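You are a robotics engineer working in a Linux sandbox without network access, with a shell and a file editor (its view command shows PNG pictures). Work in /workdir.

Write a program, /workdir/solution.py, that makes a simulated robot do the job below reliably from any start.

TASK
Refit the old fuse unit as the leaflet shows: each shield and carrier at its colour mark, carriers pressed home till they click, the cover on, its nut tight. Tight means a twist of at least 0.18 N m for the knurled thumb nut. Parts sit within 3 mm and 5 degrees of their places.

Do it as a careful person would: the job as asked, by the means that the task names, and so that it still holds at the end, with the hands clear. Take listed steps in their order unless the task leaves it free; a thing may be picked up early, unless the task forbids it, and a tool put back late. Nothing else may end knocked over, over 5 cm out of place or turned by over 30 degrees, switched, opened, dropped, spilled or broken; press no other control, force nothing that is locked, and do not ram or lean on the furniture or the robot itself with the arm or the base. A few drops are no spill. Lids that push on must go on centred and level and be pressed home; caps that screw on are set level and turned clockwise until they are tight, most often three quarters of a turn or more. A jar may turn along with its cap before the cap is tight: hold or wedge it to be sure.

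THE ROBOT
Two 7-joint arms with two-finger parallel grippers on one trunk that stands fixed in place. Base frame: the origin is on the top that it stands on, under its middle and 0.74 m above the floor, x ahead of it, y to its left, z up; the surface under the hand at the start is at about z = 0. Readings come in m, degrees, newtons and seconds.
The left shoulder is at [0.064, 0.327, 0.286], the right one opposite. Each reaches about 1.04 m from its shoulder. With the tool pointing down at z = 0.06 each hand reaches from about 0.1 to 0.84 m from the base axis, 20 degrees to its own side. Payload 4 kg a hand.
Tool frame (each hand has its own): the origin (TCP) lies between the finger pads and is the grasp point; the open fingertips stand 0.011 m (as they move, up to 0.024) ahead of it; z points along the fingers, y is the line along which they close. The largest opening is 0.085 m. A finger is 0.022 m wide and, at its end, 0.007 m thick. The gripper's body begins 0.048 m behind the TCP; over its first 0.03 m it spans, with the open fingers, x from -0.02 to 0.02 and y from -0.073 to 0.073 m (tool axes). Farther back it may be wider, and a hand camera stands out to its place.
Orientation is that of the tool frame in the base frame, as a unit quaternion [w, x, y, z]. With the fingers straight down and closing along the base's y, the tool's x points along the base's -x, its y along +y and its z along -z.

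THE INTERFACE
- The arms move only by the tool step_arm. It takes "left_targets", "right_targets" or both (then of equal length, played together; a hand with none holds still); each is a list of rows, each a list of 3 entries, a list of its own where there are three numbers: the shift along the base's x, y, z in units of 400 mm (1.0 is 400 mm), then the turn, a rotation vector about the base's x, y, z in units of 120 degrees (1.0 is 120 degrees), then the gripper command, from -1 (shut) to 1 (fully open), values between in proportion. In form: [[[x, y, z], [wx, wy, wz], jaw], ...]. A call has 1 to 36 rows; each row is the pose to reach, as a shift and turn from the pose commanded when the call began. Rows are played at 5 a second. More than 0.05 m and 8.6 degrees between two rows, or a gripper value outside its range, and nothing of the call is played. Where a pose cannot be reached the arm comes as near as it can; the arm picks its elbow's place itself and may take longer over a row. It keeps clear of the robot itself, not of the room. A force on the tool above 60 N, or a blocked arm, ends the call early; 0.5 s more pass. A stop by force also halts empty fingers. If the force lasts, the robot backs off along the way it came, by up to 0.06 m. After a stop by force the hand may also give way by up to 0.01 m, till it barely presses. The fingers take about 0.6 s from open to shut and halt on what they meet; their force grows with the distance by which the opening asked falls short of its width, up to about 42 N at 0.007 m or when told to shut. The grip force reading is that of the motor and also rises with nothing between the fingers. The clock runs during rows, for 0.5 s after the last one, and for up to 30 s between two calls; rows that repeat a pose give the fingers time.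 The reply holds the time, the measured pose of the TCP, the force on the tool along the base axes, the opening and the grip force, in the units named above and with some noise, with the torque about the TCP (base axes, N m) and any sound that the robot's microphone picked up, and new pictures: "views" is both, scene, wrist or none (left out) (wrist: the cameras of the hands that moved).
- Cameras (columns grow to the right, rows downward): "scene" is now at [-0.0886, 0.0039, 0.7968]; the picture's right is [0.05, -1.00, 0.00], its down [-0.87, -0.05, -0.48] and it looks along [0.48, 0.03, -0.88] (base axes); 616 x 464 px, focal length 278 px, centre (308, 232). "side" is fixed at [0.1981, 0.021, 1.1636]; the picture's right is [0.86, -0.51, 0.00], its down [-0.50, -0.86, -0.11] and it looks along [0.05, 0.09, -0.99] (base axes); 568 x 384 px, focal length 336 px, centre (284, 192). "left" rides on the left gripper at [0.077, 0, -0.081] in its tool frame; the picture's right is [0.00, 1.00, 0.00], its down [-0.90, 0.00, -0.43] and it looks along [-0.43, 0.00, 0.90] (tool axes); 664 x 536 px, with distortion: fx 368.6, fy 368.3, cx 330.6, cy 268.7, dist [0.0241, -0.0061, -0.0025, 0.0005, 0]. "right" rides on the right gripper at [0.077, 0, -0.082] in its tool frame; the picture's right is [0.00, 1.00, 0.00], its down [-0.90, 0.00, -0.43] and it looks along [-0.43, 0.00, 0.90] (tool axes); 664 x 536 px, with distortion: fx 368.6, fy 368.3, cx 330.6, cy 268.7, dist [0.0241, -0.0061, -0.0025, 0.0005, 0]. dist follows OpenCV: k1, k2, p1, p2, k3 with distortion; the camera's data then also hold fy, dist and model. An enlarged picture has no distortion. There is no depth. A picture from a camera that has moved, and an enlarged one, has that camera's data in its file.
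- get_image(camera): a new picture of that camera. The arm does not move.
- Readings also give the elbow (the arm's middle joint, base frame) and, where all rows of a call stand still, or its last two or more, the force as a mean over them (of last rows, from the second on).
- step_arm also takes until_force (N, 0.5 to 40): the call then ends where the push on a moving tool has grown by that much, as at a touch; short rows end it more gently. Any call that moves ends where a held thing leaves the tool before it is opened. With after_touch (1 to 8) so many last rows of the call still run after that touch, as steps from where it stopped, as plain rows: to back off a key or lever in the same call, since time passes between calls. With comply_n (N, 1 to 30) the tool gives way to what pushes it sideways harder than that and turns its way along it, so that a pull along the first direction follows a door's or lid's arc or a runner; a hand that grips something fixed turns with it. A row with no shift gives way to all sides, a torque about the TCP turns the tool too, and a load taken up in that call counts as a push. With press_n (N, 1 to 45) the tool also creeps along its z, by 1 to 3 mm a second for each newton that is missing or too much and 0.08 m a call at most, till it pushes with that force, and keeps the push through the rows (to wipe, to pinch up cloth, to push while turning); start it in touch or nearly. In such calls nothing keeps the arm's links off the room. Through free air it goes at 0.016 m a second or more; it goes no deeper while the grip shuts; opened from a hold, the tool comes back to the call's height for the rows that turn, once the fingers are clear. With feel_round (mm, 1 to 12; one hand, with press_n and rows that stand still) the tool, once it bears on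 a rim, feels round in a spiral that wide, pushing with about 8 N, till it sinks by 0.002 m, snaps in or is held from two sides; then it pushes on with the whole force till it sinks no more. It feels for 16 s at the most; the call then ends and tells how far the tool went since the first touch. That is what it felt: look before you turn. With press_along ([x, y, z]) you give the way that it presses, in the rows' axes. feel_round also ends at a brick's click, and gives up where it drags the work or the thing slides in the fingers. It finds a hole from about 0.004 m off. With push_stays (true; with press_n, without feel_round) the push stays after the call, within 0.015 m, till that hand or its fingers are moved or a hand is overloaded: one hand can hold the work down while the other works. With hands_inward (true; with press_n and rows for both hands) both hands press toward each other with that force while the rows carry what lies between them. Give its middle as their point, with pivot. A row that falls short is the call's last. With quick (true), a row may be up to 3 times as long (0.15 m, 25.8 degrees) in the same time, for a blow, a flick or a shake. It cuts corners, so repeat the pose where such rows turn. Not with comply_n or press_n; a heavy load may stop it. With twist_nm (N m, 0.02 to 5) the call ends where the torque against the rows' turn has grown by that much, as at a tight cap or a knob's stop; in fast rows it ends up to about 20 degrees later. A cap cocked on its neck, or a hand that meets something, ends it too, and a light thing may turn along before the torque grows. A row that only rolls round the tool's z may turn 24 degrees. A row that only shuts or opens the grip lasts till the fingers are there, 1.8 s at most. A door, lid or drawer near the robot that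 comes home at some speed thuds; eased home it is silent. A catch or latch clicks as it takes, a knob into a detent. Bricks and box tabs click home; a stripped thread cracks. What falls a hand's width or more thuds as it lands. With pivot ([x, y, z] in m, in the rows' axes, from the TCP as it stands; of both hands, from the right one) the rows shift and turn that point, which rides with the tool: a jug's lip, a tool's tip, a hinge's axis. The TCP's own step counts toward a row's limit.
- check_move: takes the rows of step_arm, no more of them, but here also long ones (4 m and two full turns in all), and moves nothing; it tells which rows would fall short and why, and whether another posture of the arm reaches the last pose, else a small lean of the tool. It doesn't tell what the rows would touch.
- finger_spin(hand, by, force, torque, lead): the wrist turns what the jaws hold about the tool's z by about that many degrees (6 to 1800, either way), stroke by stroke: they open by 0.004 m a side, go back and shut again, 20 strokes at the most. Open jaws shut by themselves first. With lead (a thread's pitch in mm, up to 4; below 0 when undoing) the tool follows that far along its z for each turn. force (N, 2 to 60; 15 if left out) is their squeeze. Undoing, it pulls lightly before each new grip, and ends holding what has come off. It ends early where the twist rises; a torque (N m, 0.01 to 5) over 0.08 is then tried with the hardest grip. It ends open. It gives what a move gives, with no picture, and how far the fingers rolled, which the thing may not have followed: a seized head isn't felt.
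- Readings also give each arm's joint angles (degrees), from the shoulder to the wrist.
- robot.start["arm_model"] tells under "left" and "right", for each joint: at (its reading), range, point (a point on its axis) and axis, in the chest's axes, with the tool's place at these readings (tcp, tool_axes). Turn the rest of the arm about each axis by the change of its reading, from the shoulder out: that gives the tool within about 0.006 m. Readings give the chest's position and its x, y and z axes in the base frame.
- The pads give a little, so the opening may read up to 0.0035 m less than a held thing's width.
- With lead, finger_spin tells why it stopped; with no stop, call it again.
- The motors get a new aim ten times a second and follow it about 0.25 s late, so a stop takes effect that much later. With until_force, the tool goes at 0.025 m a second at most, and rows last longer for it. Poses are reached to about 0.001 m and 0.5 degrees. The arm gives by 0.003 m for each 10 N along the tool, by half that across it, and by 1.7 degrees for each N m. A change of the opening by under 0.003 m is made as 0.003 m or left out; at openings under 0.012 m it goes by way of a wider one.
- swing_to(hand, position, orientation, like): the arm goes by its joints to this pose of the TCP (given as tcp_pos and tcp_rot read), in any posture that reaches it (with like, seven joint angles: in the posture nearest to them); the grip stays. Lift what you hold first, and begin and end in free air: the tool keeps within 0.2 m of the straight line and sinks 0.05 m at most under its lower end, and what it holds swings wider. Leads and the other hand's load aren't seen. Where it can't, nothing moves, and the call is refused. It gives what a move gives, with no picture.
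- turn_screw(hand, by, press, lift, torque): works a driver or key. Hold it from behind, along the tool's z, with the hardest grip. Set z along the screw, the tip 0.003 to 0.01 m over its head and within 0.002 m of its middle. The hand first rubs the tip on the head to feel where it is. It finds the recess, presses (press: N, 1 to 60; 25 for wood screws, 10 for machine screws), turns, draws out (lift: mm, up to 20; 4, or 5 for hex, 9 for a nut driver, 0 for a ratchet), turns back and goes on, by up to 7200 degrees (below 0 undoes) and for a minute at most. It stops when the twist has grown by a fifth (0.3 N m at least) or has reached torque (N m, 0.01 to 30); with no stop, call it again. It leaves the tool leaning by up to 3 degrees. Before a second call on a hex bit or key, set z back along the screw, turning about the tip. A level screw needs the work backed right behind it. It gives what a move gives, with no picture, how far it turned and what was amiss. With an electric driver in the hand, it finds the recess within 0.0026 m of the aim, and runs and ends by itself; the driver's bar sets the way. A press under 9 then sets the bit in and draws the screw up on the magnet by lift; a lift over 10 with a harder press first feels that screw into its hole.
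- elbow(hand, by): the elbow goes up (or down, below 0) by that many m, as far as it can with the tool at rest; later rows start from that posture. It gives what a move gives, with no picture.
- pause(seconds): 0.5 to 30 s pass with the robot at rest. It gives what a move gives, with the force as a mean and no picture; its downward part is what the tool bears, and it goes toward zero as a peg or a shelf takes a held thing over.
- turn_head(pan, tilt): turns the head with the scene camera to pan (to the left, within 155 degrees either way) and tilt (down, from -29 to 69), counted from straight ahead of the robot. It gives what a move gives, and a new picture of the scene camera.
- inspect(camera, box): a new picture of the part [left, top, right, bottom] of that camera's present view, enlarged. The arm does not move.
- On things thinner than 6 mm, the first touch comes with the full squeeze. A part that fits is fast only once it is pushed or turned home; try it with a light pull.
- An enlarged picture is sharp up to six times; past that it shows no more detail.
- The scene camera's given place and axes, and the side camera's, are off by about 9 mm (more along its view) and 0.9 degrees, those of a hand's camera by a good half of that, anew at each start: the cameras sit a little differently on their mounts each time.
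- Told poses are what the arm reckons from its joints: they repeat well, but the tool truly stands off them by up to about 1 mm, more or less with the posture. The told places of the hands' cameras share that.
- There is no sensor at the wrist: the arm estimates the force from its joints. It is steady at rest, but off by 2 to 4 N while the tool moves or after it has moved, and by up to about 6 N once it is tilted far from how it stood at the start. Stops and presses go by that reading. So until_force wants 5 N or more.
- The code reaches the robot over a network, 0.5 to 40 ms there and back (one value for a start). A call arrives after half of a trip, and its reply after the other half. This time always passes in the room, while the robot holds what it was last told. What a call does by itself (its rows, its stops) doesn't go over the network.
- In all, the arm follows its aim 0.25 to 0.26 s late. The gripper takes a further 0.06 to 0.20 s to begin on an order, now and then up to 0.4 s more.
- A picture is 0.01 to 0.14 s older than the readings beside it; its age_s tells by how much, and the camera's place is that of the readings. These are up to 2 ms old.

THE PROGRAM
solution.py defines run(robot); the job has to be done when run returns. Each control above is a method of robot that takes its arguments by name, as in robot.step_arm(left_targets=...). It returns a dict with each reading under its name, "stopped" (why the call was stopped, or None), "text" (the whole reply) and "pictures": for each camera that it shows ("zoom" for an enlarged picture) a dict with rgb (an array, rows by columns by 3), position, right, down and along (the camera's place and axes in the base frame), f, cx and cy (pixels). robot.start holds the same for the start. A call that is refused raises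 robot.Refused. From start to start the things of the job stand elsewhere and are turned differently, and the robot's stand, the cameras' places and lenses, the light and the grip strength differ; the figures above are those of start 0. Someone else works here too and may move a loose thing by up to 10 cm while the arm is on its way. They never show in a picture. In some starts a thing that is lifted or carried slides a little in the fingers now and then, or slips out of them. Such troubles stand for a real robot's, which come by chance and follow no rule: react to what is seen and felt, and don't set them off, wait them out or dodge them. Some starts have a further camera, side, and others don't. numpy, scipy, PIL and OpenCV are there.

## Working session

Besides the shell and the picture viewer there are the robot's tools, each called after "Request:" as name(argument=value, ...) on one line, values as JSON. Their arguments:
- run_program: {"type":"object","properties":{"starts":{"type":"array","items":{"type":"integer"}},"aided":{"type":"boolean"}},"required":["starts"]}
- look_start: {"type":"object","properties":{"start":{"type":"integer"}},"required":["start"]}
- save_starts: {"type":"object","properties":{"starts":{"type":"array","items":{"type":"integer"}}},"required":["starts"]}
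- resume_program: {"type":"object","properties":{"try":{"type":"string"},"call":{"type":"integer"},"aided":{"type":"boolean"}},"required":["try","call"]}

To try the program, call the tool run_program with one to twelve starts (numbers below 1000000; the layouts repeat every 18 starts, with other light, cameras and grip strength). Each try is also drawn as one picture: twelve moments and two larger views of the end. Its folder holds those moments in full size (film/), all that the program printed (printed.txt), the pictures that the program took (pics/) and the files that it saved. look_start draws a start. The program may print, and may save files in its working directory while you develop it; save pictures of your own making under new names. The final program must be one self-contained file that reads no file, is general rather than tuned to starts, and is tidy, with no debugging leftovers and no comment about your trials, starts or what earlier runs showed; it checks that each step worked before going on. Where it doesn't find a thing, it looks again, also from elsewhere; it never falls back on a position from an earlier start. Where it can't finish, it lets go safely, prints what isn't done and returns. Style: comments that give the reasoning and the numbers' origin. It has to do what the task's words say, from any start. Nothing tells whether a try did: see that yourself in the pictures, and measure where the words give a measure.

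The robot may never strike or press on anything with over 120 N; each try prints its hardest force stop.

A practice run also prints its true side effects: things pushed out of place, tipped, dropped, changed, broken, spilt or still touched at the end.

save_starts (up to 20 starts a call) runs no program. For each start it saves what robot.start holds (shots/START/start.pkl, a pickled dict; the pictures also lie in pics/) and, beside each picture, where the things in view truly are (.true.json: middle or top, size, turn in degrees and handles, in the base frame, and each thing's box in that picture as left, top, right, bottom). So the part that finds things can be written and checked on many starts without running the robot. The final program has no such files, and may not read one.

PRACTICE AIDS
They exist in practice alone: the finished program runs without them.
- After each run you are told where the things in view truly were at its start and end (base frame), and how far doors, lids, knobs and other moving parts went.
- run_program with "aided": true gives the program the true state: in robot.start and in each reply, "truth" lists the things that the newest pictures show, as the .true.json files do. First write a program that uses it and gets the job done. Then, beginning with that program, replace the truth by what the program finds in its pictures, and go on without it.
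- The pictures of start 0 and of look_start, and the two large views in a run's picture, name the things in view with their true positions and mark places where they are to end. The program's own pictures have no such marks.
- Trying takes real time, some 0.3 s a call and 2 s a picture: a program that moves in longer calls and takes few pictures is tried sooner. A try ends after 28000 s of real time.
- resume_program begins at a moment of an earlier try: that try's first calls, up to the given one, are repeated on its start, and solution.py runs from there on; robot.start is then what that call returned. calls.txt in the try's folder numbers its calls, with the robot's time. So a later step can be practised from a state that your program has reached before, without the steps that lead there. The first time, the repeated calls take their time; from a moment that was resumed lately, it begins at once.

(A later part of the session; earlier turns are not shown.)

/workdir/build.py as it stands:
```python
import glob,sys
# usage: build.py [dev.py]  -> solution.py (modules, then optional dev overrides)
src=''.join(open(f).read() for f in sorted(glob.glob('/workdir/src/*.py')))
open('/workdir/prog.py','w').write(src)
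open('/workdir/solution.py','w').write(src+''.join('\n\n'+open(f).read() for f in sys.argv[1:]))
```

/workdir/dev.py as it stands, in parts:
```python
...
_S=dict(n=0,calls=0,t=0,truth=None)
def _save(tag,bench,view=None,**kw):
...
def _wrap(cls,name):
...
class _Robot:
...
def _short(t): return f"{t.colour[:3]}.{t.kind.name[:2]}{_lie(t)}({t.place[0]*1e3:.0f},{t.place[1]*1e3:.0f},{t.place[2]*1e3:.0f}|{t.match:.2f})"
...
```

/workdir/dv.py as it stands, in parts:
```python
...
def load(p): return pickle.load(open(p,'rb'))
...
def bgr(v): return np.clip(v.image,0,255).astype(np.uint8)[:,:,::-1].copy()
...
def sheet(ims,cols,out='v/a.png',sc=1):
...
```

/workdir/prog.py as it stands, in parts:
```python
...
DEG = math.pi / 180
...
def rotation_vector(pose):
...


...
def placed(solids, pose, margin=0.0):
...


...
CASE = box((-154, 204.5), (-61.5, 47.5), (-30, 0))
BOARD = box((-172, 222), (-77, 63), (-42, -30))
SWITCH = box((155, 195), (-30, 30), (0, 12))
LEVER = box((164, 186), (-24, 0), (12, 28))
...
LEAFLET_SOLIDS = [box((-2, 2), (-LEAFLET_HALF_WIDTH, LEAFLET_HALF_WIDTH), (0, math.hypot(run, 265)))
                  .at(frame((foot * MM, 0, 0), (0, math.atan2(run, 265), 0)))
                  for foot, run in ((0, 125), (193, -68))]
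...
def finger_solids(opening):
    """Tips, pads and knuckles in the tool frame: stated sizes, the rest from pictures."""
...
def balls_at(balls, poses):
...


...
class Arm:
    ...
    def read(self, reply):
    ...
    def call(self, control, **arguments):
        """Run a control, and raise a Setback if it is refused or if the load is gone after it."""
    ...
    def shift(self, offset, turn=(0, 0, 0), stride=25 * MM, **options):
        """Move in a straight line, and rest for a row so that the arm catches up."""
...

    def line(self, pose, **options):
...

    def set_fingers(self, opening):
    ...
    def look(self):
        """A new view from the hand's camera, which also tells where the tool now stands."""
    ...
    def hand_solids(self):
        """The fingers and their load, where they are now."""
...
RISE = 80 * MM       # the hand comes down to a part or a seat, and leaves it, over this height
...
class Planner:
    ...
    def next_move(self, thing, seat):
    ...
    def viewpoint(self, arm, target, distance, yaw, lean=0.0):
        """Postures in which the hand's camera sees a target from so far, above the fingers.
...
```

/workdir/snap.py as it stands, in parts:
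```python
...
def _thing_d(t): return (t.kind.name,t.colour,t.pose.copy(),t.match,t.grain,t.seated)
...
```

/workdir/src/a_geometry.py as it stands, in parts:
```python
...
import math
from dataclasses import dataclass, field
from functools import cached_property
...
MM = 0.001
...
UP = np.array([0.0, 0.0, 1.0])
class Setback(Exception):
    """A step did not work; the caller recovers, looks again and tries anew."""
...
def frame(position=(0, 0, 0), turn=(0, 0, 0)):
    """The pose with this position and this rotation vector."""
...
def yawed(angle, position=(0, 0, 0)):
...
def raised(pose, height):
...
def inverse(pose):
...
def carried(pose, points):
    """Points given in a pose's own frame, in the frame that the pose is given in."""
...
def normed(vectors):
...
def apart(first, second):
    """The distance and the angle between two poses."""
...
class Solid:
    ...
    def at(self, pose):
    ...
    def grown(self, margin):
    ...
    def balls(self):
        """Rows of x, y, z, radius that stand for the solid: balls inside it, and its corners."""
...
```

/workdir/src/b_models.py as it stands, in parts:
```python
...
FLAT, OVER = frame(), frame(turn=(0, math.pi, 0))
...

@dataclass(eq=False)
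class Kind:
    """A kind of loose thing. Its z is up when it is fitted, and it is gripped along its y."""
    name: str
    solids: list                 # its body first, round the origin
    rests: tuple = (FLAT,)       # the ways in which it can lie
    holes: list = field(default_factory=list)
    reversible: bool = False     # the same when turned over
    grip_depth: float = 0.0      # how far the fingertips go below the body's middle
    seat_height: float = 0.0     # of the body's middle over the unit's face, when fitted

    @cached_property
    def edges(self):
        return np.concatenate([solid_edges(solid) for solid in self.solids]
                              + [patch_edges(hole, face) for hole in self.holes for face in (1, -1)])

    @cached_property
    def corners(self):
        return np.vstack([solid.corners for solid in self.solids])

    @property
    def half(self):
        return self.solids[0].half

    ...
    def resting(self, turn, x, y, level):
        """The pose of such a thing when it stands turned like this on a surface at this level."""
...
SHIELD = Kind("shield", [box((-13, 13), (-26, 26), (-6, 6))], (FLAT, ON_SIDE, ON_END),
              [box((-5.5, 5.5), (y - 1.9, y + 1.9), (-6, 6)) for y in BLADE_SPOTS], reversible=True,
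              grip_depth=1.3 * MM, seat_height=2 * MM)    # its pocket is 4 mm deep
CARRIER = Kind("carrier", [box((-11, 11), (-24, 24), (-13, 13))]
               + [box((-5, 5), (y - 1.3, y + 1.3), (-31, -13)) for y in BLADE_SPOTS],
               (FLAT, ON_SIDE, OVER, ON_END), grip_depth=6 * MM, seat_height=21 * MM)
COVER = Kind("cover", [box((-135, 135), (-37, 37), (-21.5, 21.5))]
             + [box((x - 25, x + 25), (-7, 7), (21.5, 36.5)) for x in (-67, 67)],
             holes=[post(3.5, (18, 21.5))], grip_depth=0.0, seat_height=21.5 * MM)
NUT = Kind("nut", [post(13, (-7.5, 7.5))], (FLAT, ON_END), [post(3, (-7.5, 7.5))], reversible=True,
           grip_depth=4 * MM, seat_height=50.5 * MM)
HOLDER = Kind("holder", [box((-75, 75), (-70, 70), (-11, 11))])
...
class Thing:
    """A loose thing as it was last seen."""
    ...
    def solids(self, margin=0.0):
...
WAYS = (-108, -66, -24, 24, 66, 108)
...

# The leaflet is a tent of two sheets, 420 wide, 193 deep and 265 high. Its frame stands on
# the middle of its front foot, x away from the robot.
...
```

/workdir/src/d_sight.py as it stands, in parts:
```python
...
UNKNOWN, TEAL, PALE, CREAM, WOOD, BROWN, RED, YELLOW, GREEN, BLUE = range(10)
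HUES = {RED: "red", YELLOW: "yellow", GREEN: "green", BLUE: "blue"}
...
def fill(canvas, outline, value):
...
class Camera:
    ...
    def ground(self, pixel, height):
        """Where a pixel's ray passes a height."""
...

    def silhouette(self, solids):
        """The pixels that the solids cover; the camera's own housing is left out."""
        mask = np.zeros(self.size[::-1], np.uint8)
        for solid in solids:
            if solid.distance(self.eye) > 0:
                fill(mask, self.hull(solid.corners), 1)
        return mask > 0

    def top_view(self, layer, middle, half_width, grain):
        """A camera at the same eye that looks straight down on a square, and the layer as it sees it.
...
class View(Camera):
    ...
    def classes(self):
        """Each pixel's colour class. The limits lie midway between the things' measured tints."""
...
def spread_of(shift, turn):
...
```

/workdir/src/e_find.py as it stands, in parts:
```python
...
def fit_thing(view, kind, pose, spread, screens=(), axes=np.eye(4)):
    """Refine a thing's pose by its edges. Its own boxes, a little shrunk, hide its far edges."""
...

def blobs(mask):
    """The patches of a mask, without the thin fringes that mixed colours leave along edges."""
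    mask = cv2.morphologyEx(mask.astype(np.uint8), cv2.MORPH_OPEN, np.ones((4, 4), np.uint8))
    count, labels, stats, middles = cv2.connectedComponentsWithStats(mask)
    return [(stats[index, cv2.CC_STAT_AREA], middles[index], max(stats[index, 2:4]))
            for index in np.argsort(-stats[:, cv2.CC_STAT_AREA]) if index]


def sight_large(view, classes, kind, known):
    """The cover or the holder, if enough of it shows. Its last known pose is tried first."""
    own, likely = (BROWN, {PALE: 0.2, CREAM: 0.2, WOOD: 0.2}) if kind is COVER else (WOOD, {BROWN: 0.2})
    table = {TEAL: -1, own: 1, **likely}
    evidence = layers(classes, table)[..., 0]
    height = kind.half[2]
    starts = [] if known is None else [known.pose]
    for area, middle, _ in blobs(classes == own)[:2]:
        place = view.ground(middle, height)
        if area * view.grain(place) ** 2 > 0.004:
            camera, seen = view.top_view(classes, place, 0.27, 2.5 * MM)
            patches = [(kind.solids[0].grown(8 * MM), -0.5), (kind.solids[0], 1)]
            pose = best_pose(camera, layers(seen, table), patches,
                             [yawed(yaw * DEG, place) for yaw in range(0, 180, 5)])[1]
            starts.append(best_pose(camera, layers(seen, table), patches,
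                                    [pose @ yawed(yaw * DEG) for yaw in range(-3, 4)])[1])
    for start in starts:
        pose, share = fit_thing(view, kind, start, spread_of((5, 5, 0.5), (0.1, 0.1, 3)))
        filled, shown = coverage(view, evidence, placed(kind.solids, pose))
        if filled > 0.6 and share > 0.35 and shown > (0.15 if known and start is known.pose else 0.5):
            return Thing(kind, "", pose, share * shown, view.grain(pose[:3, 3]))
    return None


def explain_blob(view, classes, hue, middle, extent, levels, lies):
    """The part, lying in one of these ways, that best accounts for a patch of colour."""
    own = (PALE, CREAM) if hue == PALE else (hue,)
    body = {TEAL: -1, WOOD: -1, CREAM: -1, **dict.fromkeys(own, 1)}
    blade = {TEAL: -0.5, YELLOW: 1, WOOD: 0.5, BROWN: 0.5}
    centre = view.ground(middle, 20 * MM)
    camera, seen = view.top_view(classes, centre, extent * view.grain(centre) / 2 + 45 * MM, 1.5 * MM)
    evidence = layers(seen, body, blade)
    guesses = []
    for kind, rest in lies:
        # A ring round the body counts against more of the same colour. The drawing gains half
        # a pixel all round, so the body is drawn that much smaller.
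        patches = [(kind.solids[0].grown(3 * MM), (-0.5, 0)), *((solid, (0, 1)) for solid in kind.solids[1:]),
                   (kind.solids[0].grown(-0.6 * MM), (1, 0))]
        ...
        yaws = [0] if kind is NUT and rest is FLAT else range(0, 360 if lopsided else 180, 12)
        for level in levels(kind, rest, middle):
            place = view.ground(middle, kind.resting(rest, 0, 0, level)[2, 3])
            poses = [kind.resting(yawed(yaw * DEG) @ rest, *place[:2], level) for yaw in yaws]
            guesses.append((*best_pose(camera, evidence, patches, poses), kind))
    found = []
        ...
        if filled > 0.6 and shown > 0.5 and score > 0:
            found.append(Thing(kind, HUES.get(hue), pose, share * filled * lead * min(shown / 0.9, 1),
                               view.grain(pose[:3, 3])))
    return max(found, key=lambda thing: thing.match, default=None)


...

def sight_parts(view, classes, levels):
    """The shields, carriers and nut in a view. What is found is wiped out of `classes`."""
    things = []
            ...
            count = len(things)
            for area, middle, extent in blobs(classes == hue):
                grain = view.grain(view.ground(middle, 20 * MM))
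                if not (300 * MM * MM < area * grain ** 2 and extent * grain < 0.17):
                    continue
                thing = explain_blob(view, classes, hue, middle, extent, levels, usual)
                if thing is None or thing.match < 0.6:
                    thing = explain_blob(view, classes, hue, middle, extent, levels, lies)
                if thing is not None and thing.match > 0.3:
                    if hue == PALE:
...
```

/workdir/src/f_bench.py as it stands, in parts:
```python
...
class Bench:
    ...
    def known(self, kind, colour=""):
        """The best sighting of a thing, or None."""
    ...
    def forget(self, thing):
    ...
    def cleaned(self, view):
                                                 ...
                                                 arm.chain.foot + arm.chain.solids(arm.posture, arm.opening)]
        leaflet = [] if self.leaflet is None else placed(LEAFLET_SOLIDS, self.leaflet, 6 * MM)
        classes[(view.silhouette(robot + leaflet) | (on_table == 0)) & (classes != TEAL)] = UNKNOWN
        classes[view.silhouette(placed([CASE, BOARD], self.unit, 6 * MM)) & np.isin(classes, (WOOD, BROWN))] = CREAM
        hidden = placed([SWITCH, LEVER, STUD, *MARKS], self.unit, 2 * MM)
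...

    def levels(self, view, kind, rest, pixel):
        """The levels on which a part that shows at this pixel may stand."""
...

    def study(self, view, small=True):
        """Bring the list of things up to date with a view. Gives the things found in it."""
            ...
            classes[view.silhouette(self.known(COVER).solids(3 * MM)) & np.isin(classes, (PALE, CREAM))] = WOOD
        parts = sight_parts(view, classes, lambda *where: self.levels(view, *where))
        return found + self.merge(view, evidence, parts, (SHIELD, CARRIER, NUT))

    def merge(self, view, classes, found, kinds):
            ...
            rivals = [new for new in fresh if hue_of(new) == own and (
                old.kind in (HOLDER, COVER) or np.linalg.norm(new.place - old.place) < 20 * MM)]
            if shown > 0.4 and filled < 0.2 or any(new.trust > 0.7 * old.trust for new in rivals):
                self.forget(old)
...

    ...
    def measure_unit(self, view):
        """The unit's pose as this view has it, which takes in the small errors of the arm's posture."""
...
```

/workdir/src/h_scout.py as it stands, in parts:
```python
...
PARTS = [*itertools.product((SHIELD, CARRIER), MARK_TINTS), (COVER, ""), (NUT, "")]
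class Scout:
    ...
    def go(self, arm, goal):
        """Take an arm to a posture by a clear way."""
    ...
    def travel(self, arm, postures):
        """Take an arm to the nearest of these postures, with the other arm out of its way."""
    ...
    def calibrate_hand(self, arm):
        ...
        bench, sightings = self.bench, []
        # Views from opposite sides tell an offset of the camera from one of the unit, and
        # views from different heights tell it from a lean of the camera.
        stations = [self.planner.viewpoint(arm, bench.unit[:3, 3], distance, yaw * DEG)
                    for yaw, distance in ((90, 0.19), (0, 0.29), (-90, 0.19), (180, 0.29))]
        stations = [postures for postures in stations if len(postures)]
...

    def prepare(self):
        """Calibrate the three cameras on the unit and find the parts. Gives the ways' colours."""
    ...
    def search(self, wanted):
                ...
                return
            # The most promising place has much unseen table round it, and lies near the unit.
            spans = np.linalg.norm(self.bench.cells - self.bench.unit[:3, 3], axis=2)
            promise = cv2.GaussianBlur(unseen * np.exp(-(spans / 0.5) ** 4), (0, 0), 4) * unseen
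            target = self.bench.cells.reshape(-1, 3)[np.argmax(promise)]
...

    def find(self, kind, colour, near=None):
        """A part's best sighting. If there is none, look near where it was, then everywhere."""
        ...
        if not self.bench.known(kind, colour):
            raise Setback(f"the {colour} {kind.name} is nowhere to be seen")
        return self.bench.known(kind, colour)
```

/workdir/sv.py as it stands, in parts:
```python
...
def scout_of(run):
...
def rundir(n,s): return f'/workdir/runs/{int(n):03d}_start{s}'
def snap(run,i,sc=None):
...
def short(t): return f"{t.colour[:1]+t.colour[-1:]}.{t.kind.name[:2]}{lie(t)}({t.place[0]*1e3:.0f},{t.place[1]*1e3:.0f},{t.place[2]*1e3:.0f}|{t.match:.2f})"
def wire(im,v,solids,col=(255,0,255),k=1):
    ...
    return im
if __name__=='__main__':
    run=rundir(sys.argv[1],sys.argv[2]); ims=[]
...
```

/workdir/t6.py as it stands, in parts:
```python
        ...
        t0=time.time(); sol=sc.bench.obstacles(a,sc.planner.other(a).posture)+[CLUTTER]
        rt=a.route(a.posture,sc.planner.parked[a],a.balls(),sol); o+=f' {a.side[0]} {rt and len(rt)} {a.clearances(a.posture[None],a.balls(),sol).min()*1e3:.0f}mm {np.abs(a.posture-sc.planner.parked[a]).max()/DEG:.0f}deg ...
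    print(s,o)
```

View /workdir/v/a.png

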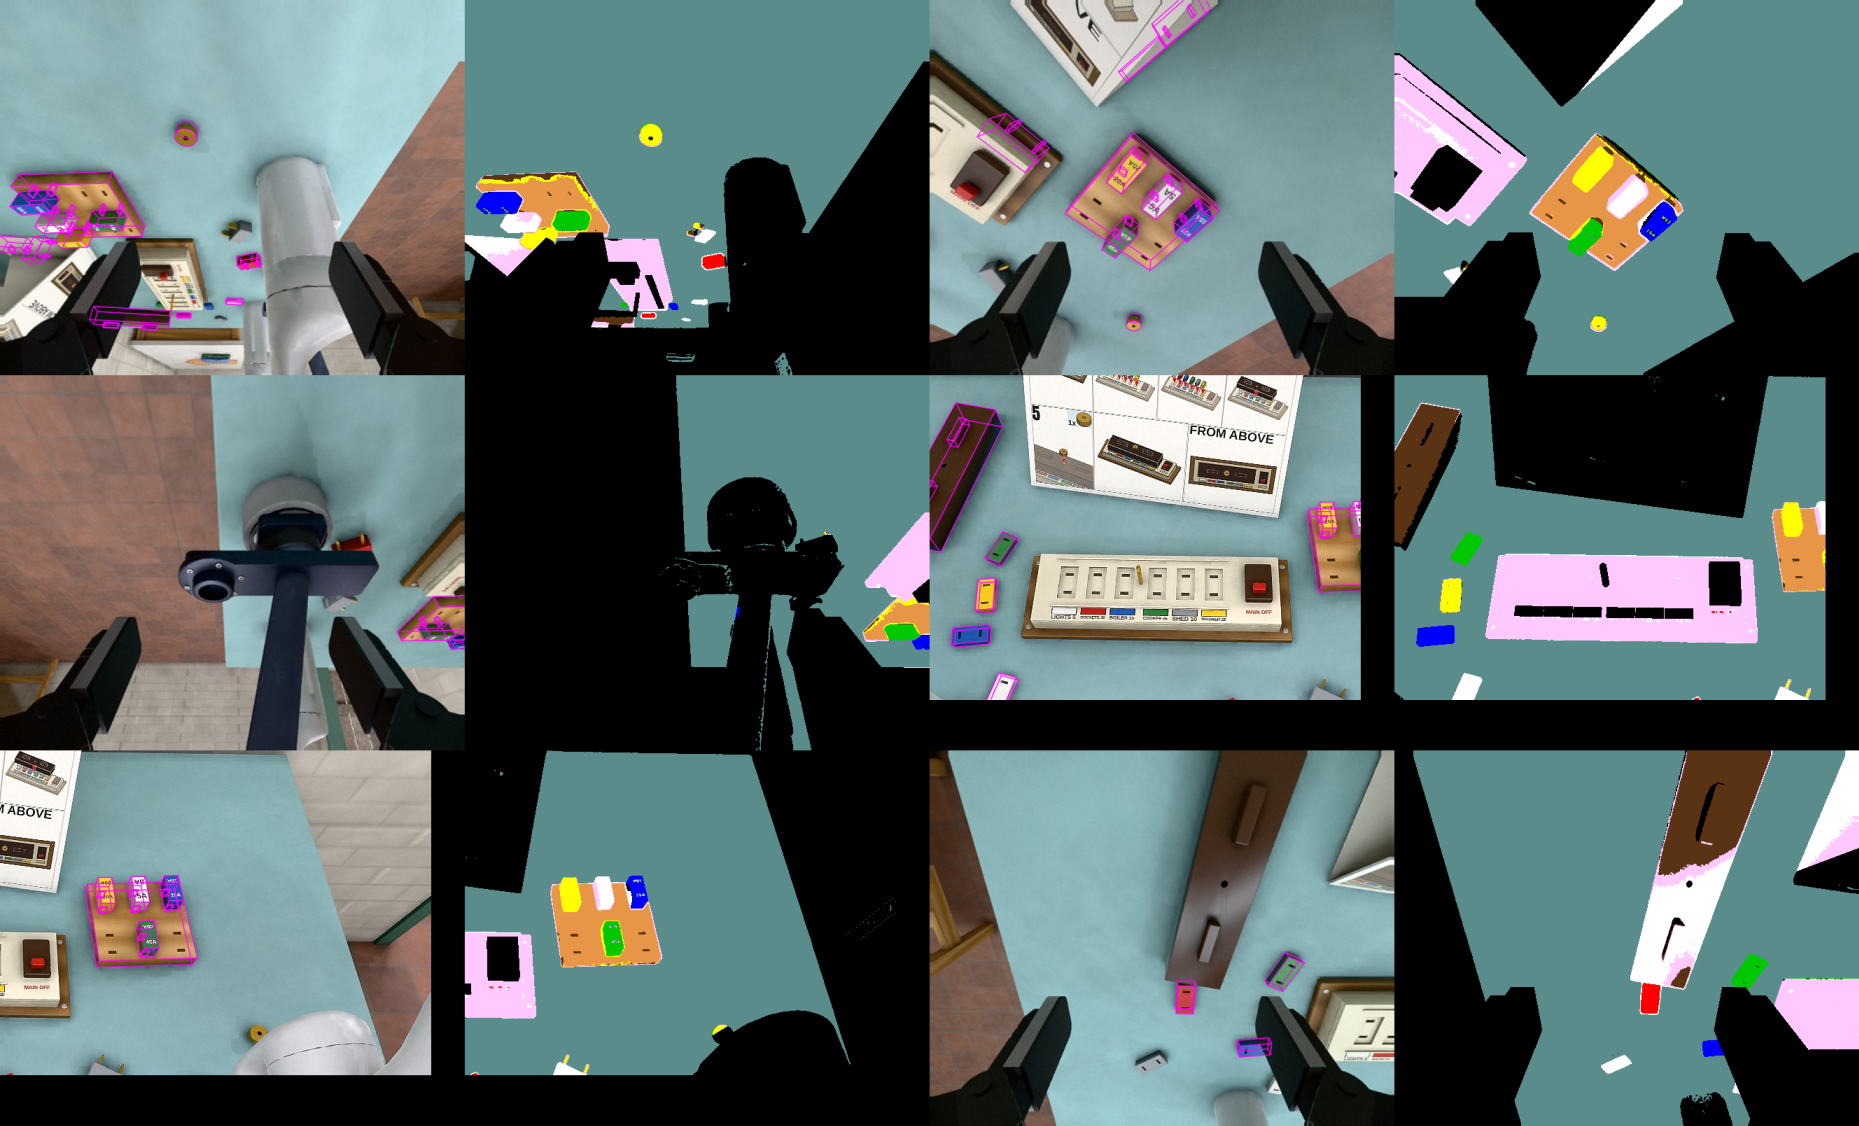

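```bash
cd /workdir && cat > t7.py <<'EOF'
from sv import *
ims=[]
for s,i in ((0,20),(0,17),(0,19),(5,19),(5,20),(0,16)):
    sc,v,d=snap(rundir(10,s),i); im=bgr(v); wire(im,v,placed(LEAFLET_SOLIDS,sc.bench.leaflet)); wire(im,v,placed([CASE,BOARD,SWITCH,LEVER],sc.bench.unit),(0,0,255)); wire(im,v,[x for a in sc.arms for x in a.hand_solids()],(0,255,255)); ims.append(im)
    print(sc.bench.leaflet[:3,3],rotation_vector(sc.bench.leaflet)/DEG,[short(t) for t in sc.bench.things if t.colour=='yellow'])
sheet(ims,3,sc=0.85)
EOF
python3 t7.py
```

```text
[0.47 0.07 0.  ] [-0.27  0.77 -7.06] ['yw.caF(419,-212,34|0.78)']
[0.47 0.07 0.  ] [-0.27  0.77 -7.06] ['yw.caF(419,-212,34|0.78)']
[0.47 0.07 0.  ] [-0.27  0.77 -7.06] ['yw.caF(419,-212,34|0.78)']
[ 0.54 -0.22 -0.  ] [-0.12 -0.19 -1.61] ['yw.caF(358,-456,31|0.78)', 'yw.shF(316,106,6|0.99)']
[ 0.54 -0.22 -0.  ] [-0.12 -0.19 -1.61] ['yw.caF(358,-456,31|0.78)', 'yw.shF(316,106,6|0.99)']
[0.47 0.07 0.  ] [-0.27  0.77 -7.06] ['yw.caF(419,-212,34|0.78)', 'yw.shF(288,313,6|0.93)']
```

View /workdir/v/a.png

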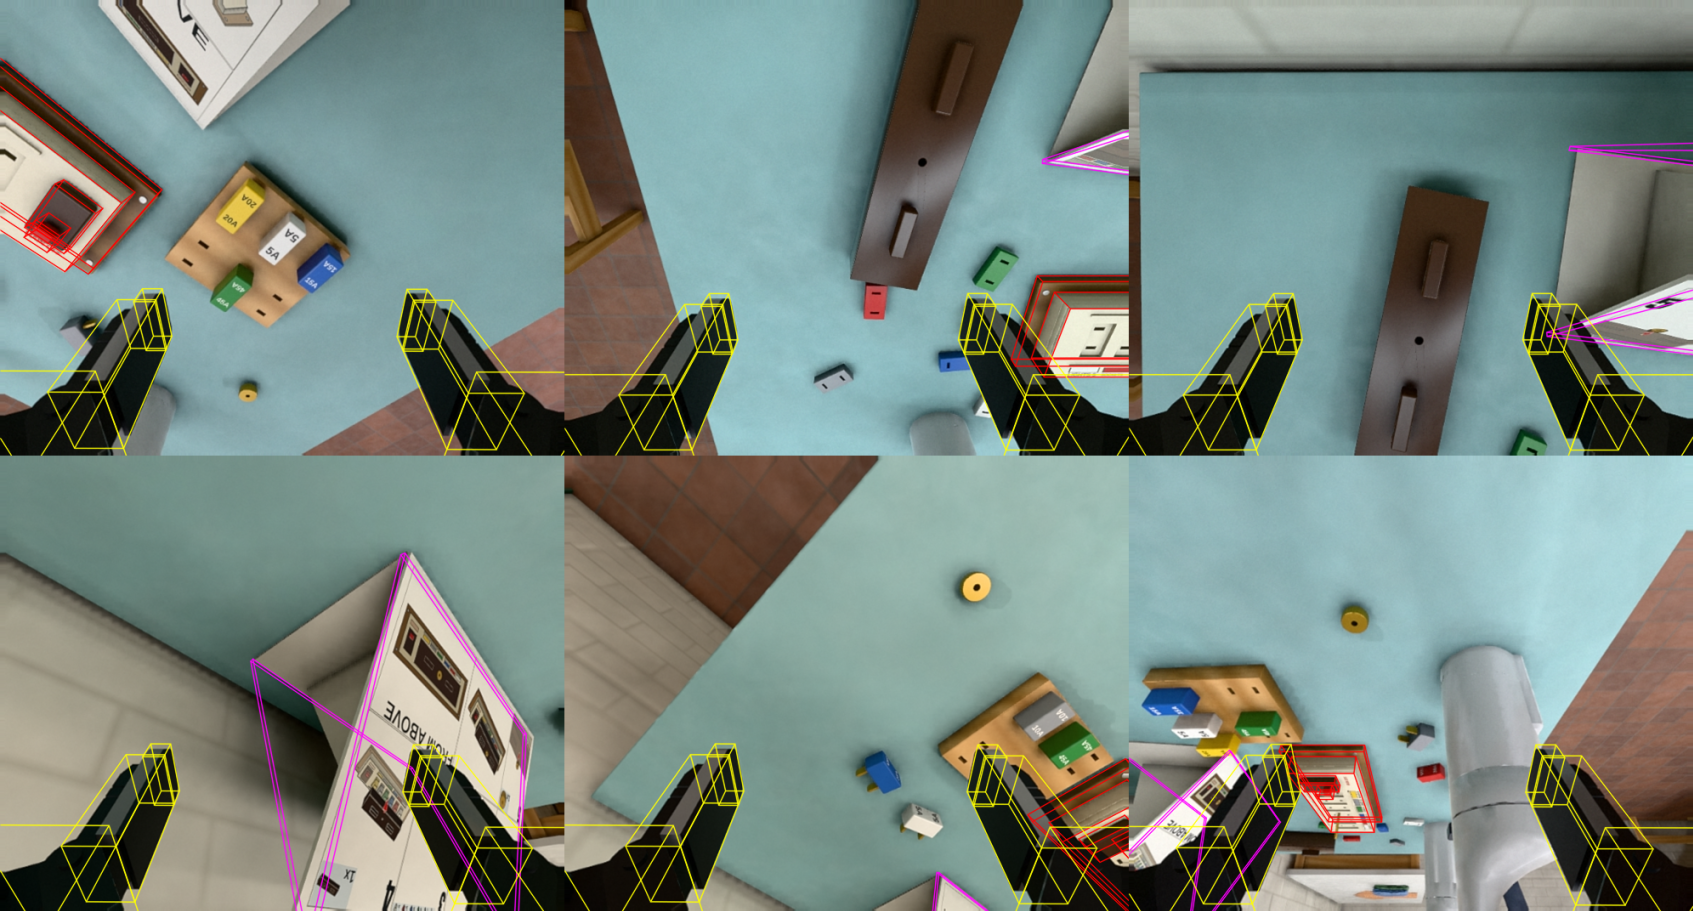

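```bash
cd /workdir && python3 - <<'EOF'
def sub(path,pairs):
    s=open(path).read()
    for a,b in pairs:
        assert a in s,(path,a)
        s=s.replace(a,b)
    open(path,'w').write(s)
sub('src/d_sight.py',[('''    def silhouette(self, solids):''','''    def steep(self, angle):
        """The pixels whose rays are within this angle of straight down."""
        columns, rows = np.meshgrid(*map(np.arange, self.size))
        rays = normed(np.dstack([columns, rows, np.ones_like(rows)]) @ inverse(self.lens).T)
        return rays @ self.pose[2, :3] < -math.cos(angle)

    def silhouette(self, solids):''')])
s=open('src/e_find.py').read()
a=s.index('def blobs'); b=s.index('def sight_large')
s=s[:a]+'''@dataclass
class Blob:
    """A patch of one colour in a picture."""
    area: int
    middle: np.ndarray
    extent: int
    cut_off: float       # the share of its outline that borders on what can't be seen


def blobs(classes, hue):
    """The patches of a colour, largest first, without the thin fringes that edges have."""
    mask = cv2.morphologyEx((classes == hue).astype(np.uint8), cv2.MORPH_OPEN, np.ones((4, 4), np.uint8))
    unseen = np.pad(classes == UNKNOWN, 5, constant_values=True)
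    _, labels, stats, middles = cv2.connectedComponentsWithStats(mask)
    for index in 1 + np.argsort(-stats[1:, cv2.CC_STAT_AREA]):
        hull = cv2.convexHull(cv2.findNonZero((labels == index).astype(np.uint8)))
        ring = np.zeros(unseen.shape, np.uint8)
        cv2.polylines(ring, [hull + 5], True, 1, 8)
        cv2.fillConvexPoly(ring, hull + 5, 0)
        yield Blob(stats[index, cv2.CC_STAT_AREA], middles[index], max(stats[index, 2:4]), unseen[ring > 0].mean())


'''+s[b:]
open('src/e_find.py','w').write(s)
sub('src/e_find.py',[
('''{PALE: 0.2, CREAM: 0.2, WOOD: 0.2})''','''{PALE: 0.6, CREAM: 0.6, WOOD: 0.2})'''),
('''    for area, middle, _ in blobs(classes == own)[:2]:
        place = view.ground(middle, height)
        if area * view''','''    for blob in itertools.islice(blobs(classes, own), 2):
        place = view.ground(blob.middle, height)
        if blob.area * view'''),
('def explain_blob(view, classes, hue, middle, extent, levels, lies):','def explain_blob(view, classes, hue, blob, stands, lies):'),
('''    centre = view.ground(middle, 20 * MM)
    camera, seen = view.top_view(classes, centre, extent * view''','''    centre = view.ground(blob.middle, 20 * MM)
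    camera, seen = view.top_view(classes, centre, blob.extent * view'''),
('''        for level in levels(kind, rest, middle):
            place = view.ground(middle, kind.resting(rest, 0, 0, level)[2, 3])
            poses = [kind.resting(yawed(yaw * DEG) @ rest, *place[:2], level) for yaw in yaws]
''','''        for place in stands(view, kind, rest, blob.middle):
            poses = [yawed(yaw * DEG, place) @ rest for yaw in yaws]
'''),
('''            found.append(Thing(kind, HUES.get(hue), pose, share * filled * lead * min(shown / 0.9, 1),
                               view.grain(pose[:3, 3])))''','''            whole = min(shown / 0.9, 1) * min(1.15 - 1.5 * blob.cut_off, 1)
            found.append(Thing(kind, HUES.get(hue), pose, share * filled * lead * whole, view.grain(pose[:3, 3])))'''),
('def sight_parts(view, classes, levels):','def sight_parts(view, classes, stands):'),
('''            for area, middle, extent in blobs(classes == hue):
                grain = view.grain(view.ground(middle, 20 * MM))
                if not (300 * MM * MM < area * grain ** 2 and extent * grain < 0.17):
                    continue
                thing = explain_blob(view, classes, hue, middle, extent, levels, usual)
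                if thing is None or thing.match < 0.6:
                    thing = explain_blob(view, classes, hue, middle, extent, levels, lies)
                if thing is not None and thing.match > 0.3:''','''            for blob in blobs(classes, hue):
                grain = view.grain(view.ground(blob.middle, 20 * MM))
                if blob.area * grain ** 2 < 300 * MM * MM or blob.extent * grain > 0.17 or blob.cut_off > 0.45:
                    continue
                thing = explain_blob(view, classes, hue, blob, stands, usual)
                if thing is None or thing.match < 0.6:
                    thing = explain_blob(view, classes, hue, blob, stands, lies)
                if thing is not None and thing.match > 0.35:'''),
])
s=open('src/f_bench.py').read()
a=s.index('    def levels('); b=s.index('    def study(')
s=s[:a]+'''    def stands(self, view, kind, rest, pixel):
        """Where a part's middle may be if it shows at this pixel: one place for each level that bears it."""
        height = kind.resting(rest, 0, 0, 0)[2, 3]
        upright = kind is CARRIER and rest is FLAT
        # Besides on a top: in a pocket, on a shield, or with the blades in a shield's or the holder's slots.
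        in_unit = [-4] if kind is SHIELD and rest is FLAT else [-10, -4, 8] if upright else [8]
        supports = [(CASE.at(self.unit), [0, *in_unit])]
        supports += [(thing.solids()[0], [-18, 0] if upright and thing.kind is HOLDER else [0])
                     for thing in self.things if thing.kind in (HOLDER, COVER)]
        on_table = view.ground(pixel, height)
        places = [on_table] if all(solid.grown(UP).distance(on_table) > 0 for solid, _ in supports) else []
        for solid, offsets in supports:
            above = [view.ground(pixel, solid.corners[:, 2].max() + offset * MM + height) for offset in offsets]
            places += [place for place in above if solid.grown(UP).distance(place) < 3 * MM]
        return places

'''+s[b:]
open('src/f_bench.py','w').write(s)
sub('src/f_bench.py',[
('lambda *where: self.levels(view, *where))','self.stands)'),
('''        leaflet = [] if self.leaflet is None else placed(LEAFLET_SOLIDS, self.leaflet, 6 * MM)
        classes[(view.silhouette(robot + leaflet) | (on_table == 0)) & (classes != TEAL)] = UNKNOWN
''','''        if self.leaflet is not None:
            corners = [solid.corners for solid in placed(LEAFLET_SOLIDS, self.leaflet, 8 * MM)]
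            fill(on_table, view.hull(np.vstack(corners)), 0)
        classes[(view.silhouette(robot) | (on_table == 0)) & (classes != TEAL)] = UNKNOWN
        # At a flat angle, parts hide each other and their places are uncertain.
        classes[~view.steep(56 * DEG)] = UNKNOWN
'''),
("np.linalg.norm(new.place - old.place) < 20 * MM","np.linalg.norm(new.place - old.place) < 30 * MM"),
])
sub('src/b_models.py',[('# The leaflet is a tent of two sheets, 420 wide','# The leaflet leans on its stand like a tent, 420 wide')])
sub('src/h_scout.py',[
('''        # Views from opposite sides tell an offset of the camera from one of the unit, and
        # views from different heights tell it from a lean of the camera.
        stations = [self.planner.viewpoint(arm, bench.unit[:3, 3], distance, yaw * DEG)
                    for yaw, distance in ((90, 0.19), (0, 0.29), (-90, 0.19), (180, 0.29))]''',
'''        # Views from opposite sides tell an offset of the camera from one of the unit, views from
        # different heights tell it from a lean, and views of both ends give the camera's roll.
        stations = [self.planner.viewpoint(arm, carried(bench.unit, (along, 0, 0)), distance, yaw * DEG)
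                    for along, distance, yaw in ((-0.08, 0.19, 90), (0, 0.29, 0), (0.08, 0.19, -90), (0, 0.29, 180))]'''),
('''            promise = cv2.GaussianBlur(unseen * np.exp(-(spans / 0.5) ** 4), (0, 0), 4) * unseen''',
'''            likely = np.exp(-(spans / 0.55) ** 4 - ((self.bench.cells[..., 0] - 0.3) / 0.3) ** 6)
            promise = cv2.GaussianBlur(unseen * likely, (0, 0), 4) * unseen'''),
('''and lies near the unit.''','''and lies before the robot, near the unit.'''),
])
EOF
cat > src/i_job.py <<'EOF'


# ---------------------------------------------------------------------------- the job

TOUCH = 8            # newtons; ends a guarded move, and is well over the force reading's 2 to 4 N of error
# How far over its seat a part may be when it has found its way in. Where it has missed, a
# shield stands 4 mm high, a carrier 18, the cover 10 and the nut 8. A carrier that has found
# its slots bears 6 mm high until it is pressed, and the nut has 5.4 mm of thread to go.
ENTERED = {SHIELD: 1.8 * MM, CARRIER: 10 * MM, COVER: 2.5 * MM, NUT: 6.9 * MM}
THREAD_PITCH = 0.8   # millimetres
TIGHTENING = 0.25    # N m; the job asks for 0.18


class Job(Scout):
    """Takes the parts, one by one, to their seats."""

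    def seat(self, kind, colour):
        way = WAYS[self.colours.index(colour)] * MM if colour else 0
        return self.bench.unit @ frame((way, 0, kind.seat_height))

    def approach(self, kind, colour):
        """Bring a hand over a part, and see it there with that hand. Gives the part and its move."""
        seat = self.seat(kind, colour)
        thing = self.find(kind, colour)
        move = self.planner.next_move(thing, seat)
        for _ in range(4):
            arm, before = move.arm, thing
            self.travel(arm, move.pick)
            # The part may have been moved in the meantime, so only what is seen now counts.
            self.bench.forget(before)
            seen = self.bench.study(arm.look())
            thing = self.find(kind, colour, near=before.place)
            move = self.planner.next_move(thing, seat)
            if thing in seen and move.arm is arm and np.linalg.norm(thing.place - before.place) < 25 * MM:
                self.travel(arm, move.pick)
                return thing, move
        raise Setback(f"the {thing} is not seen in the same place twice")

    def take(self, thing, move):
        """Come down round a part, grip it and lift it."""
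        arm, tool = move.arm, thing.pose @ inverse(move.grip.pose)
        arm.set_fingers(move.opening)
        arm.line(raised(tool, RISE))
        arm.line(tool, until_force=TOUCH)
        if apart(arm.pose, tool)[0] > 2.5 * MM:
            raise Setback(f"the fingers met something by the {thing}")
        arm.set_fingers(0)
        if abs(arm.opening - move.grip.width) > 3 * MM:
            raise Setback(f"the fingers did not close on the {thing}")
        self.bench.forget(thing)
        arm.load, arm.grip = thing, replace(move.grip, pose=move.grip.pose)
        arm.shift(RISE * UP)

    def measure_load(self, arm, view):
        """Find how the load now sits in the fingers; it may have slid along the pads."""
        thing, expected = arm.load, arm.pose @ arm.grip.pose
        screens = placed(finger_solids(arm.opening), arm.pose, 0.5 * MM)
        spread = spread_of((1.5, 0.2, 0.7), (0.2, 3, 0.2))
        pose, share = fit_thing(view, thing.kind, expected, spread, screens, arm.pose)
        arm.grip.pose = inverse(arm.pose) @ pose
        return share

    def lower(self, arm, goal):
        """Lower the load until it bears or is 1 mm past its goal. Gives how high over the goal it is."""
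        tool = goal @ inverse(arm.grip.pose)
        # The arm sticks and slips by some tenths of a millimetre; a halt on the way takes that out.
        arm.line(raised(tool, 25 * MM), until_force=TOUCH)
        if arm.pose[2, 3] - tool[2, 3] < 27 * MM:
            arm.line(raised(tool, -1 * MM), until_force=TOUCH, stride=5 * MM)
        return arm.pose[2, 3] - tool[2, 3]

    def let_go(self, arm):
        thing = arm.load
        thing.pose, arm.load = arm.pose @ arm.grip.pose, None
        self.bench.things.append(thing)
        arm.set_fingers(arm.grip.width + 8 * MM)
        arm.shift(RISE * UP)

    def stand_down(self, arm, goal):
        """Stand the load on a free spot."""
        self.measure_load(arm, arm.look())
        if self.lower(arm, goal) > 4 * MM:
            raise Setback(f"the spot for the {arm.load} is not free")
        self.let_go(arm)

    def enter(self, arm, goal):
        """Bring the load into its seat, by sight and then by feel. Gives the seat as it was seen."""
        kind = arm.load.kind
        for _ in range(3):
            view = arm.look()
            self.measure_load(arm, view)
            unit = self.bench.unit if kind in (COVER, NUT) else self.bench.measure_unit(view)
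            seat = unit @ inverse(self.bench.unit) @ goal
            gap = self.lower(arm, seat)
            if ENTERED[kind] < gap < 22 * MM:
                arm.rows(np.zeros((6, 6)), press_n=TOUCH, feel_round=3)
                gap = (arm.pose @ arm.grip.pose)[2, 3] - seat[2, 3]
            if gap < ENTERED[kind]:
                return seat
            arm.shift((RISE - gap) * UP)
        raise Setback(f"the {arm.load} does not go in")

    def press_home(self, arm):
        """Press a carrier until it clicks. Push fits take up to 45 N."""
        for force in (30, 45, 45):
            arm.rows(np.zeros((10, 6)), press_n=force)
            if arm.reply.get("heard"):
                return
        raise Setback(f"the {arm.load} does not click")

    def screw_down(self, arm):
        """Spin the nut down its thread and tighten it."""
        nut, arm.load = arm.load, None
        for _ in range(5):
            arm.call(self.robot.finger_spin, hand=arm.side, by=1080, torque=TIGHTENING, lead=THREAD_PITCH)
            if "rose to the torque" in arm.reply["text"]:
                break
        else:
            raise Setback("the nut does not come tight")
        arm.set_fingers(0)
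        arm.shift((0, 0, 0), (0, 0, -20 * DEG))
        arm.load = nut

    def advance(self, kind, colour):
        """Move a part on by one step: to its seat if it can go there, else to a free spot."""
        thing, move = self.approach(kind, colour)
        arm = move.arm
        self.take(thing, move)
        self.travel(arm, move.drop)
        if not move.final:
            self.stand_down(arm, move.goal)
            return
        seat = self.enter(arm, move.goal)
        if kind is CARRIER:
            self.press_home(arm)
        if kind is NUT:
            self.screw_down(arm)
        self.let_go(arm)
        self.check(arm, thing, seat)

    def check(self, arm, thing, seat):
        """Make sure by sight that a part stayed in its seat when the hand left it."""
        pose, share = fit_thing(arm.look(), thing.kind, seat, spread_of((2, 2, 0.3), (0.3, 0.3, 2)), self.bench.screens())
        distance, angle = apart(pose, seat)
        if share < 0.4 or distance > 2 * MM or angle > 3 * DEG:
            raise Setback(f"the {thing} is not in its seat")
        thing.pose, thing.seated = pose, True

    def recover(self):
        """After a setback: get the hands empty, open and off the table."""
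        for arm in self.arms:
            if arm.load and arm.opening < arm.grip.width - 5 * MM:
                arm.load = None
            if arm.load:
                arm.shift(-0.2 * UP, until_force=TOUCH)
                self.let_go(arm)
            lowest = (balls_at(arm.balls(), arm.pose[None])[0] @ [0, 0, 1, -1]).min()
            if lowest < 0.11:
                arm.set_fingers(max(arm.opening, 0.03) + 8 * MM)
                arm.shift((0.11 - lowest) * UP)

    def fitted(self, kind, colour):
        return any((thing.kind, thing.colour, thing.seated) == (kind, colour, True) for thing in self.bench.things)

    def fit_all(self, kind):
        """Fit all parts of a kind. A part that gives trouble waits until the others have had their turn."""
        setbacks = {colour: 0 for each, colour in PARTS if each is kind}
        steps = 0
        while left := [colour for colour in setbacks if not self.fitted(kind, colour)]:
            colour = min(left, key=setbacks.get)
            steps += 1
            if setbacks[colour] > 3 or steps > 40:
                raise Setback(f"gave up on the {colour} {kind.name}")
            try:
                self.advance(kind, colour)
            except Setback as reason:
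                print(f"Trying again: {reason}")
                setbacks[colour] += 1
                self.recover()

    def do(self):
        self.colours = self.prepare()
        self.work()

    def work(self):
        for kind in (SHIELD, CARRIER, COVER, NUT):
            self.fit_all(kind)


def run(robot):
    job = Job(robot)
    try:
        job.do()
    except Setback as reason:
        print(f"Stopped: {reason}")
    left = [f"{colour} {kind.name}".strip() for kind, colour in PARTS if not job.fitted(kind, colour)]
    print("Not done: " + ", ".join(left) if left else "The fuse unit is refitted.")
EOF
sed -i 's/from dataclasses import dataclass, field/from dataclasses import dataclass, field, replace/' src/a_geometry.py
cat > ev.py <<'EOF'
# replay the study snapshots of runs in order, carrying the bench along
from sv import *
def replay(run,verbose=False):
    sc=scout_of(run); things=None; T={}
    for f in sorted(glob.glob(f'{run}/s*_study.pkl')):
        i=int(os.path.basename(f)[1:4]); _,v,d=snap(run,i,sc)
        if things is not None: sc.bench.things=things
        t0=time.time(); fd=sc.bench.study(v,**d.get('k',{})); things=sc.bench.things
        if verbose: print(i,f'{time.time()-t0:.1f}s',' '.join(map(short,fd)))
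    print(run[-11:],'missing',[c+k.name for k,c in PARTS if not sc.bench.known(k,c)],'n',len(things),' '.join(short(t) for t in things if t.match<0.6 or t is not sc.bench.known(t.kind,t.colour)))
if __name__=='__main__':
    for s in sys.argv[2:]: replay(rundir(sys.argv[1],s),len(sys.argv)==3)
EOF
python3 ev.py 10 0; python3 ev.py 10 5 7
```

```text
8 0.1s .hoF(382,-266,11|0.74) .coF(507,414,21|0.80)
9 0.6s .coF(507,413,20|0.88) rd.shF(325,444,6|0.95) gn.shF(371,304,6|0.99) be.shF(222,324,6|0.99) we.shF(136,265,6|0.63) yw.shF(288,314,6|0.96)
10 0.6s rd.shF(325,444,6|0.95) gn.shF(371,304,6|0.60) be.shF(222,324,6|0.97) we.shF(136,265,6|0.82) yw.shF(288,314,6|0.99)
11 1.8s .hoF(381,-267,11|0.44) .coF(507,414,19|0.60) gn.shF(371,304,6|1.00) be.shF(222,324,6|0.99) we.shF(136,265,6|0.67) yw.shF(288,314,6|0.96) yw.caF(418,-211,35|0.77)
12 0.7s .hoF(381,-267,11|0.31) rd.caS(106,-61,11|0.72) gn.shF(371,304,6|0.63) be.shF(222,324,6|0.99) we.shF(136,265,6|0.84) gy.caS(129,-191,11|0.77) yw.shF(288,314,6|0.97)
13 1.1s .hoF(381,-267,10|0.83) gn.caF(341,-269,34|0.69) be.caF(424,-317,34|0.69) we.caF(422,-264,34|0.79) yw.caF(419,-212,34|0.78)
14 0.4s .hoF(382,-267,10|0.55) rd.caS(106,-60,11|0.75) gn.caF(341,-269,34|0.79) gy.caS(129,-191,11|0.74)
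15 1.0s rd.shF(326,443,6|0.56) be.shF(221,324,6|1.00) gy.shF(186,497,6|0.97) we.shF(135,265,6|0.78) yw.shF(288,313,6|0.93)
16 0.2s .nuF(196,-420,8|0.72)
17 0.9s .coF(507,412,20|0.56) rd.shF(326,443,6|0.73) gn.shF(371,304,6|0.85)
18 0.4s rd.caS(103,-61,11|0.88) be.shF(221,323,6|0.80) we.shF(135,264,6|0.68)
19 0.4s .coF(507,413,20|0.83)
20 1.6s .hoF(380,-269,10|0.71) gn.caF(338,-270,34|0.81) be.caF(424,-319,34|0.64) we.caF(421,-266,34|0.79) yw.caF(417,-213,34|0.95) .nuF(196,-420,7|0.78)
21 0.1s 
/010_start0 missing ['greycarrier'] n 14 
/010_start5 missing [] n 15 
/010_start7 missing [] n 15 yw.caF(363,-405,34|0.56)
```

```bash
cd /workdir && sed -i 's/if shown > 0.4 and filled < 0.2 or/if shown > 0.4 and filled < -0.5 or/' src/f_bench.py && python3 ev.py 10 0 5 7 && cat >> dev.py <<'EOF'
_log=open('log.txt','w',buffering=1); _print=print
def print(*a):
    _print(*a,file=_log)
    if isinstance(a[0],str) and a[0].split(' ')[0] in ('Trying','Stopped:','Not','The','Looking'): _print(f"t{_S['t']:.0f} c{_S['calls']}",*a)
def _d6(P): return f"{P[:3,3]*1e3} {rotation_vector(P)/DEG}"
@_wrap(Job,'advance')
def _(old,j,kind,colour):
    print(_save('advance',j.bench,colours=j.colours,head=j.head_correction),'=== advance',colour,kind.name); return old(j,kind,colour)
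@_wrap(Planner,'next_move')
def _(old,p,thing,seat,*a,**k):
    t0=_tm.process_time()
    try: m=old(p,thing,seat,*a,**k)
    except Setback: print(_save('noplan',p.bench,thing=_thing_d(thing),seat=seat),'NO PLAN',_short(thing),f'{_tm.process_time()-t0:.0f}s'); raise
    print('   plan',_short(thing),m.arm.side,'FINAL' if m.final else f'stage {m.goal[:3,3]*1e3}',f'lean {m.grip.lean/DEG:.0f} w{m.grip.width*1e3:.0f} o{m.opening*1e3:.0f} {_tm.process_time()-t0:.1f}s'); return m
@_wrap(Job,'measure_load')
def _(old,j,arm,view):
    tag=_save('load',j.bench,view); g=arm.grip.pose.copy(); r=old(j,arm,view)
    print(tag,'  load',arm.load,'shift',(arm.grip.pose[:3,3]-g[:3,3])*1e3,rotation_vector(arm.grip.pose@inverse(g))/DEG,'share',r and round(r,2),'w',arm.opening); return r
@_wrap(Bench,'measure_unit')
def _(old,b,view):
    P=old(b,view); print('   unit',_d6(inverse(b.unit)@P)); return P
@_wrap(Job,'lower')
def _(old,j,arm,goal):
    g=old(j,arm,goal); print('   lower gap',round(g*1e3,1),'off',_d6(inverse(goal)@arm.pose@arm.grip.pose),'F',arm.force,'t',_S['t']); return g
@_wrap(Job,'let_go')
def _(old,j,arm):
    print('   let go',arm.side,(inverse(j.bench.unit)@arm.pose@arm.grip.pose)[:3,3]*1e3,'F',arm.force); return old(j,arm)
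@_wrap(Job,'check')
def _(old,j,arm,thing,seat):
    look=arm.look
    def l(): v=look(); print(_save('check',j.bench,v,thing=_thing_d(thing),seat=seat),'  check'); return v
    arm.look=l
    try: old(j,arm,thing,seat); print('   seated',_d6(inverse(seat)@thing.pose))
    finally: del arm.look
@_wrap(Arm,'call')
def _(old,arm,control,**k):
    old(arm,control,**k)
    if 'press_n' in k or 'by' in k: print('   call',{a:b for a,b in k.items() if 'targets' not in a},arm.pose[:3,3]*1e3,arm.force,[l[:90] for l in arm.reply['text'].split('\n') if not l.startswith(('left_','right_','time_s','chest','head','left joints','right joints','truth'))])
_run=run
def run(robot):
    import traceback
    t0=_tm.time()
    try: _run(_Robot(robot))
    except Exception: _print(traceback.format_exc()[-900:])
    _print('real',round(_tm.time()-t0),'cpu',round(_tm.process_time()))
EOF
python3 build.py snap.py dev.py
```

```text
/010_start0 missing [] n 15 
/010_start5 missing [] n 15 
/010_start7 missing [] n 15 yw.caF(363,-405,34|0.56)
```

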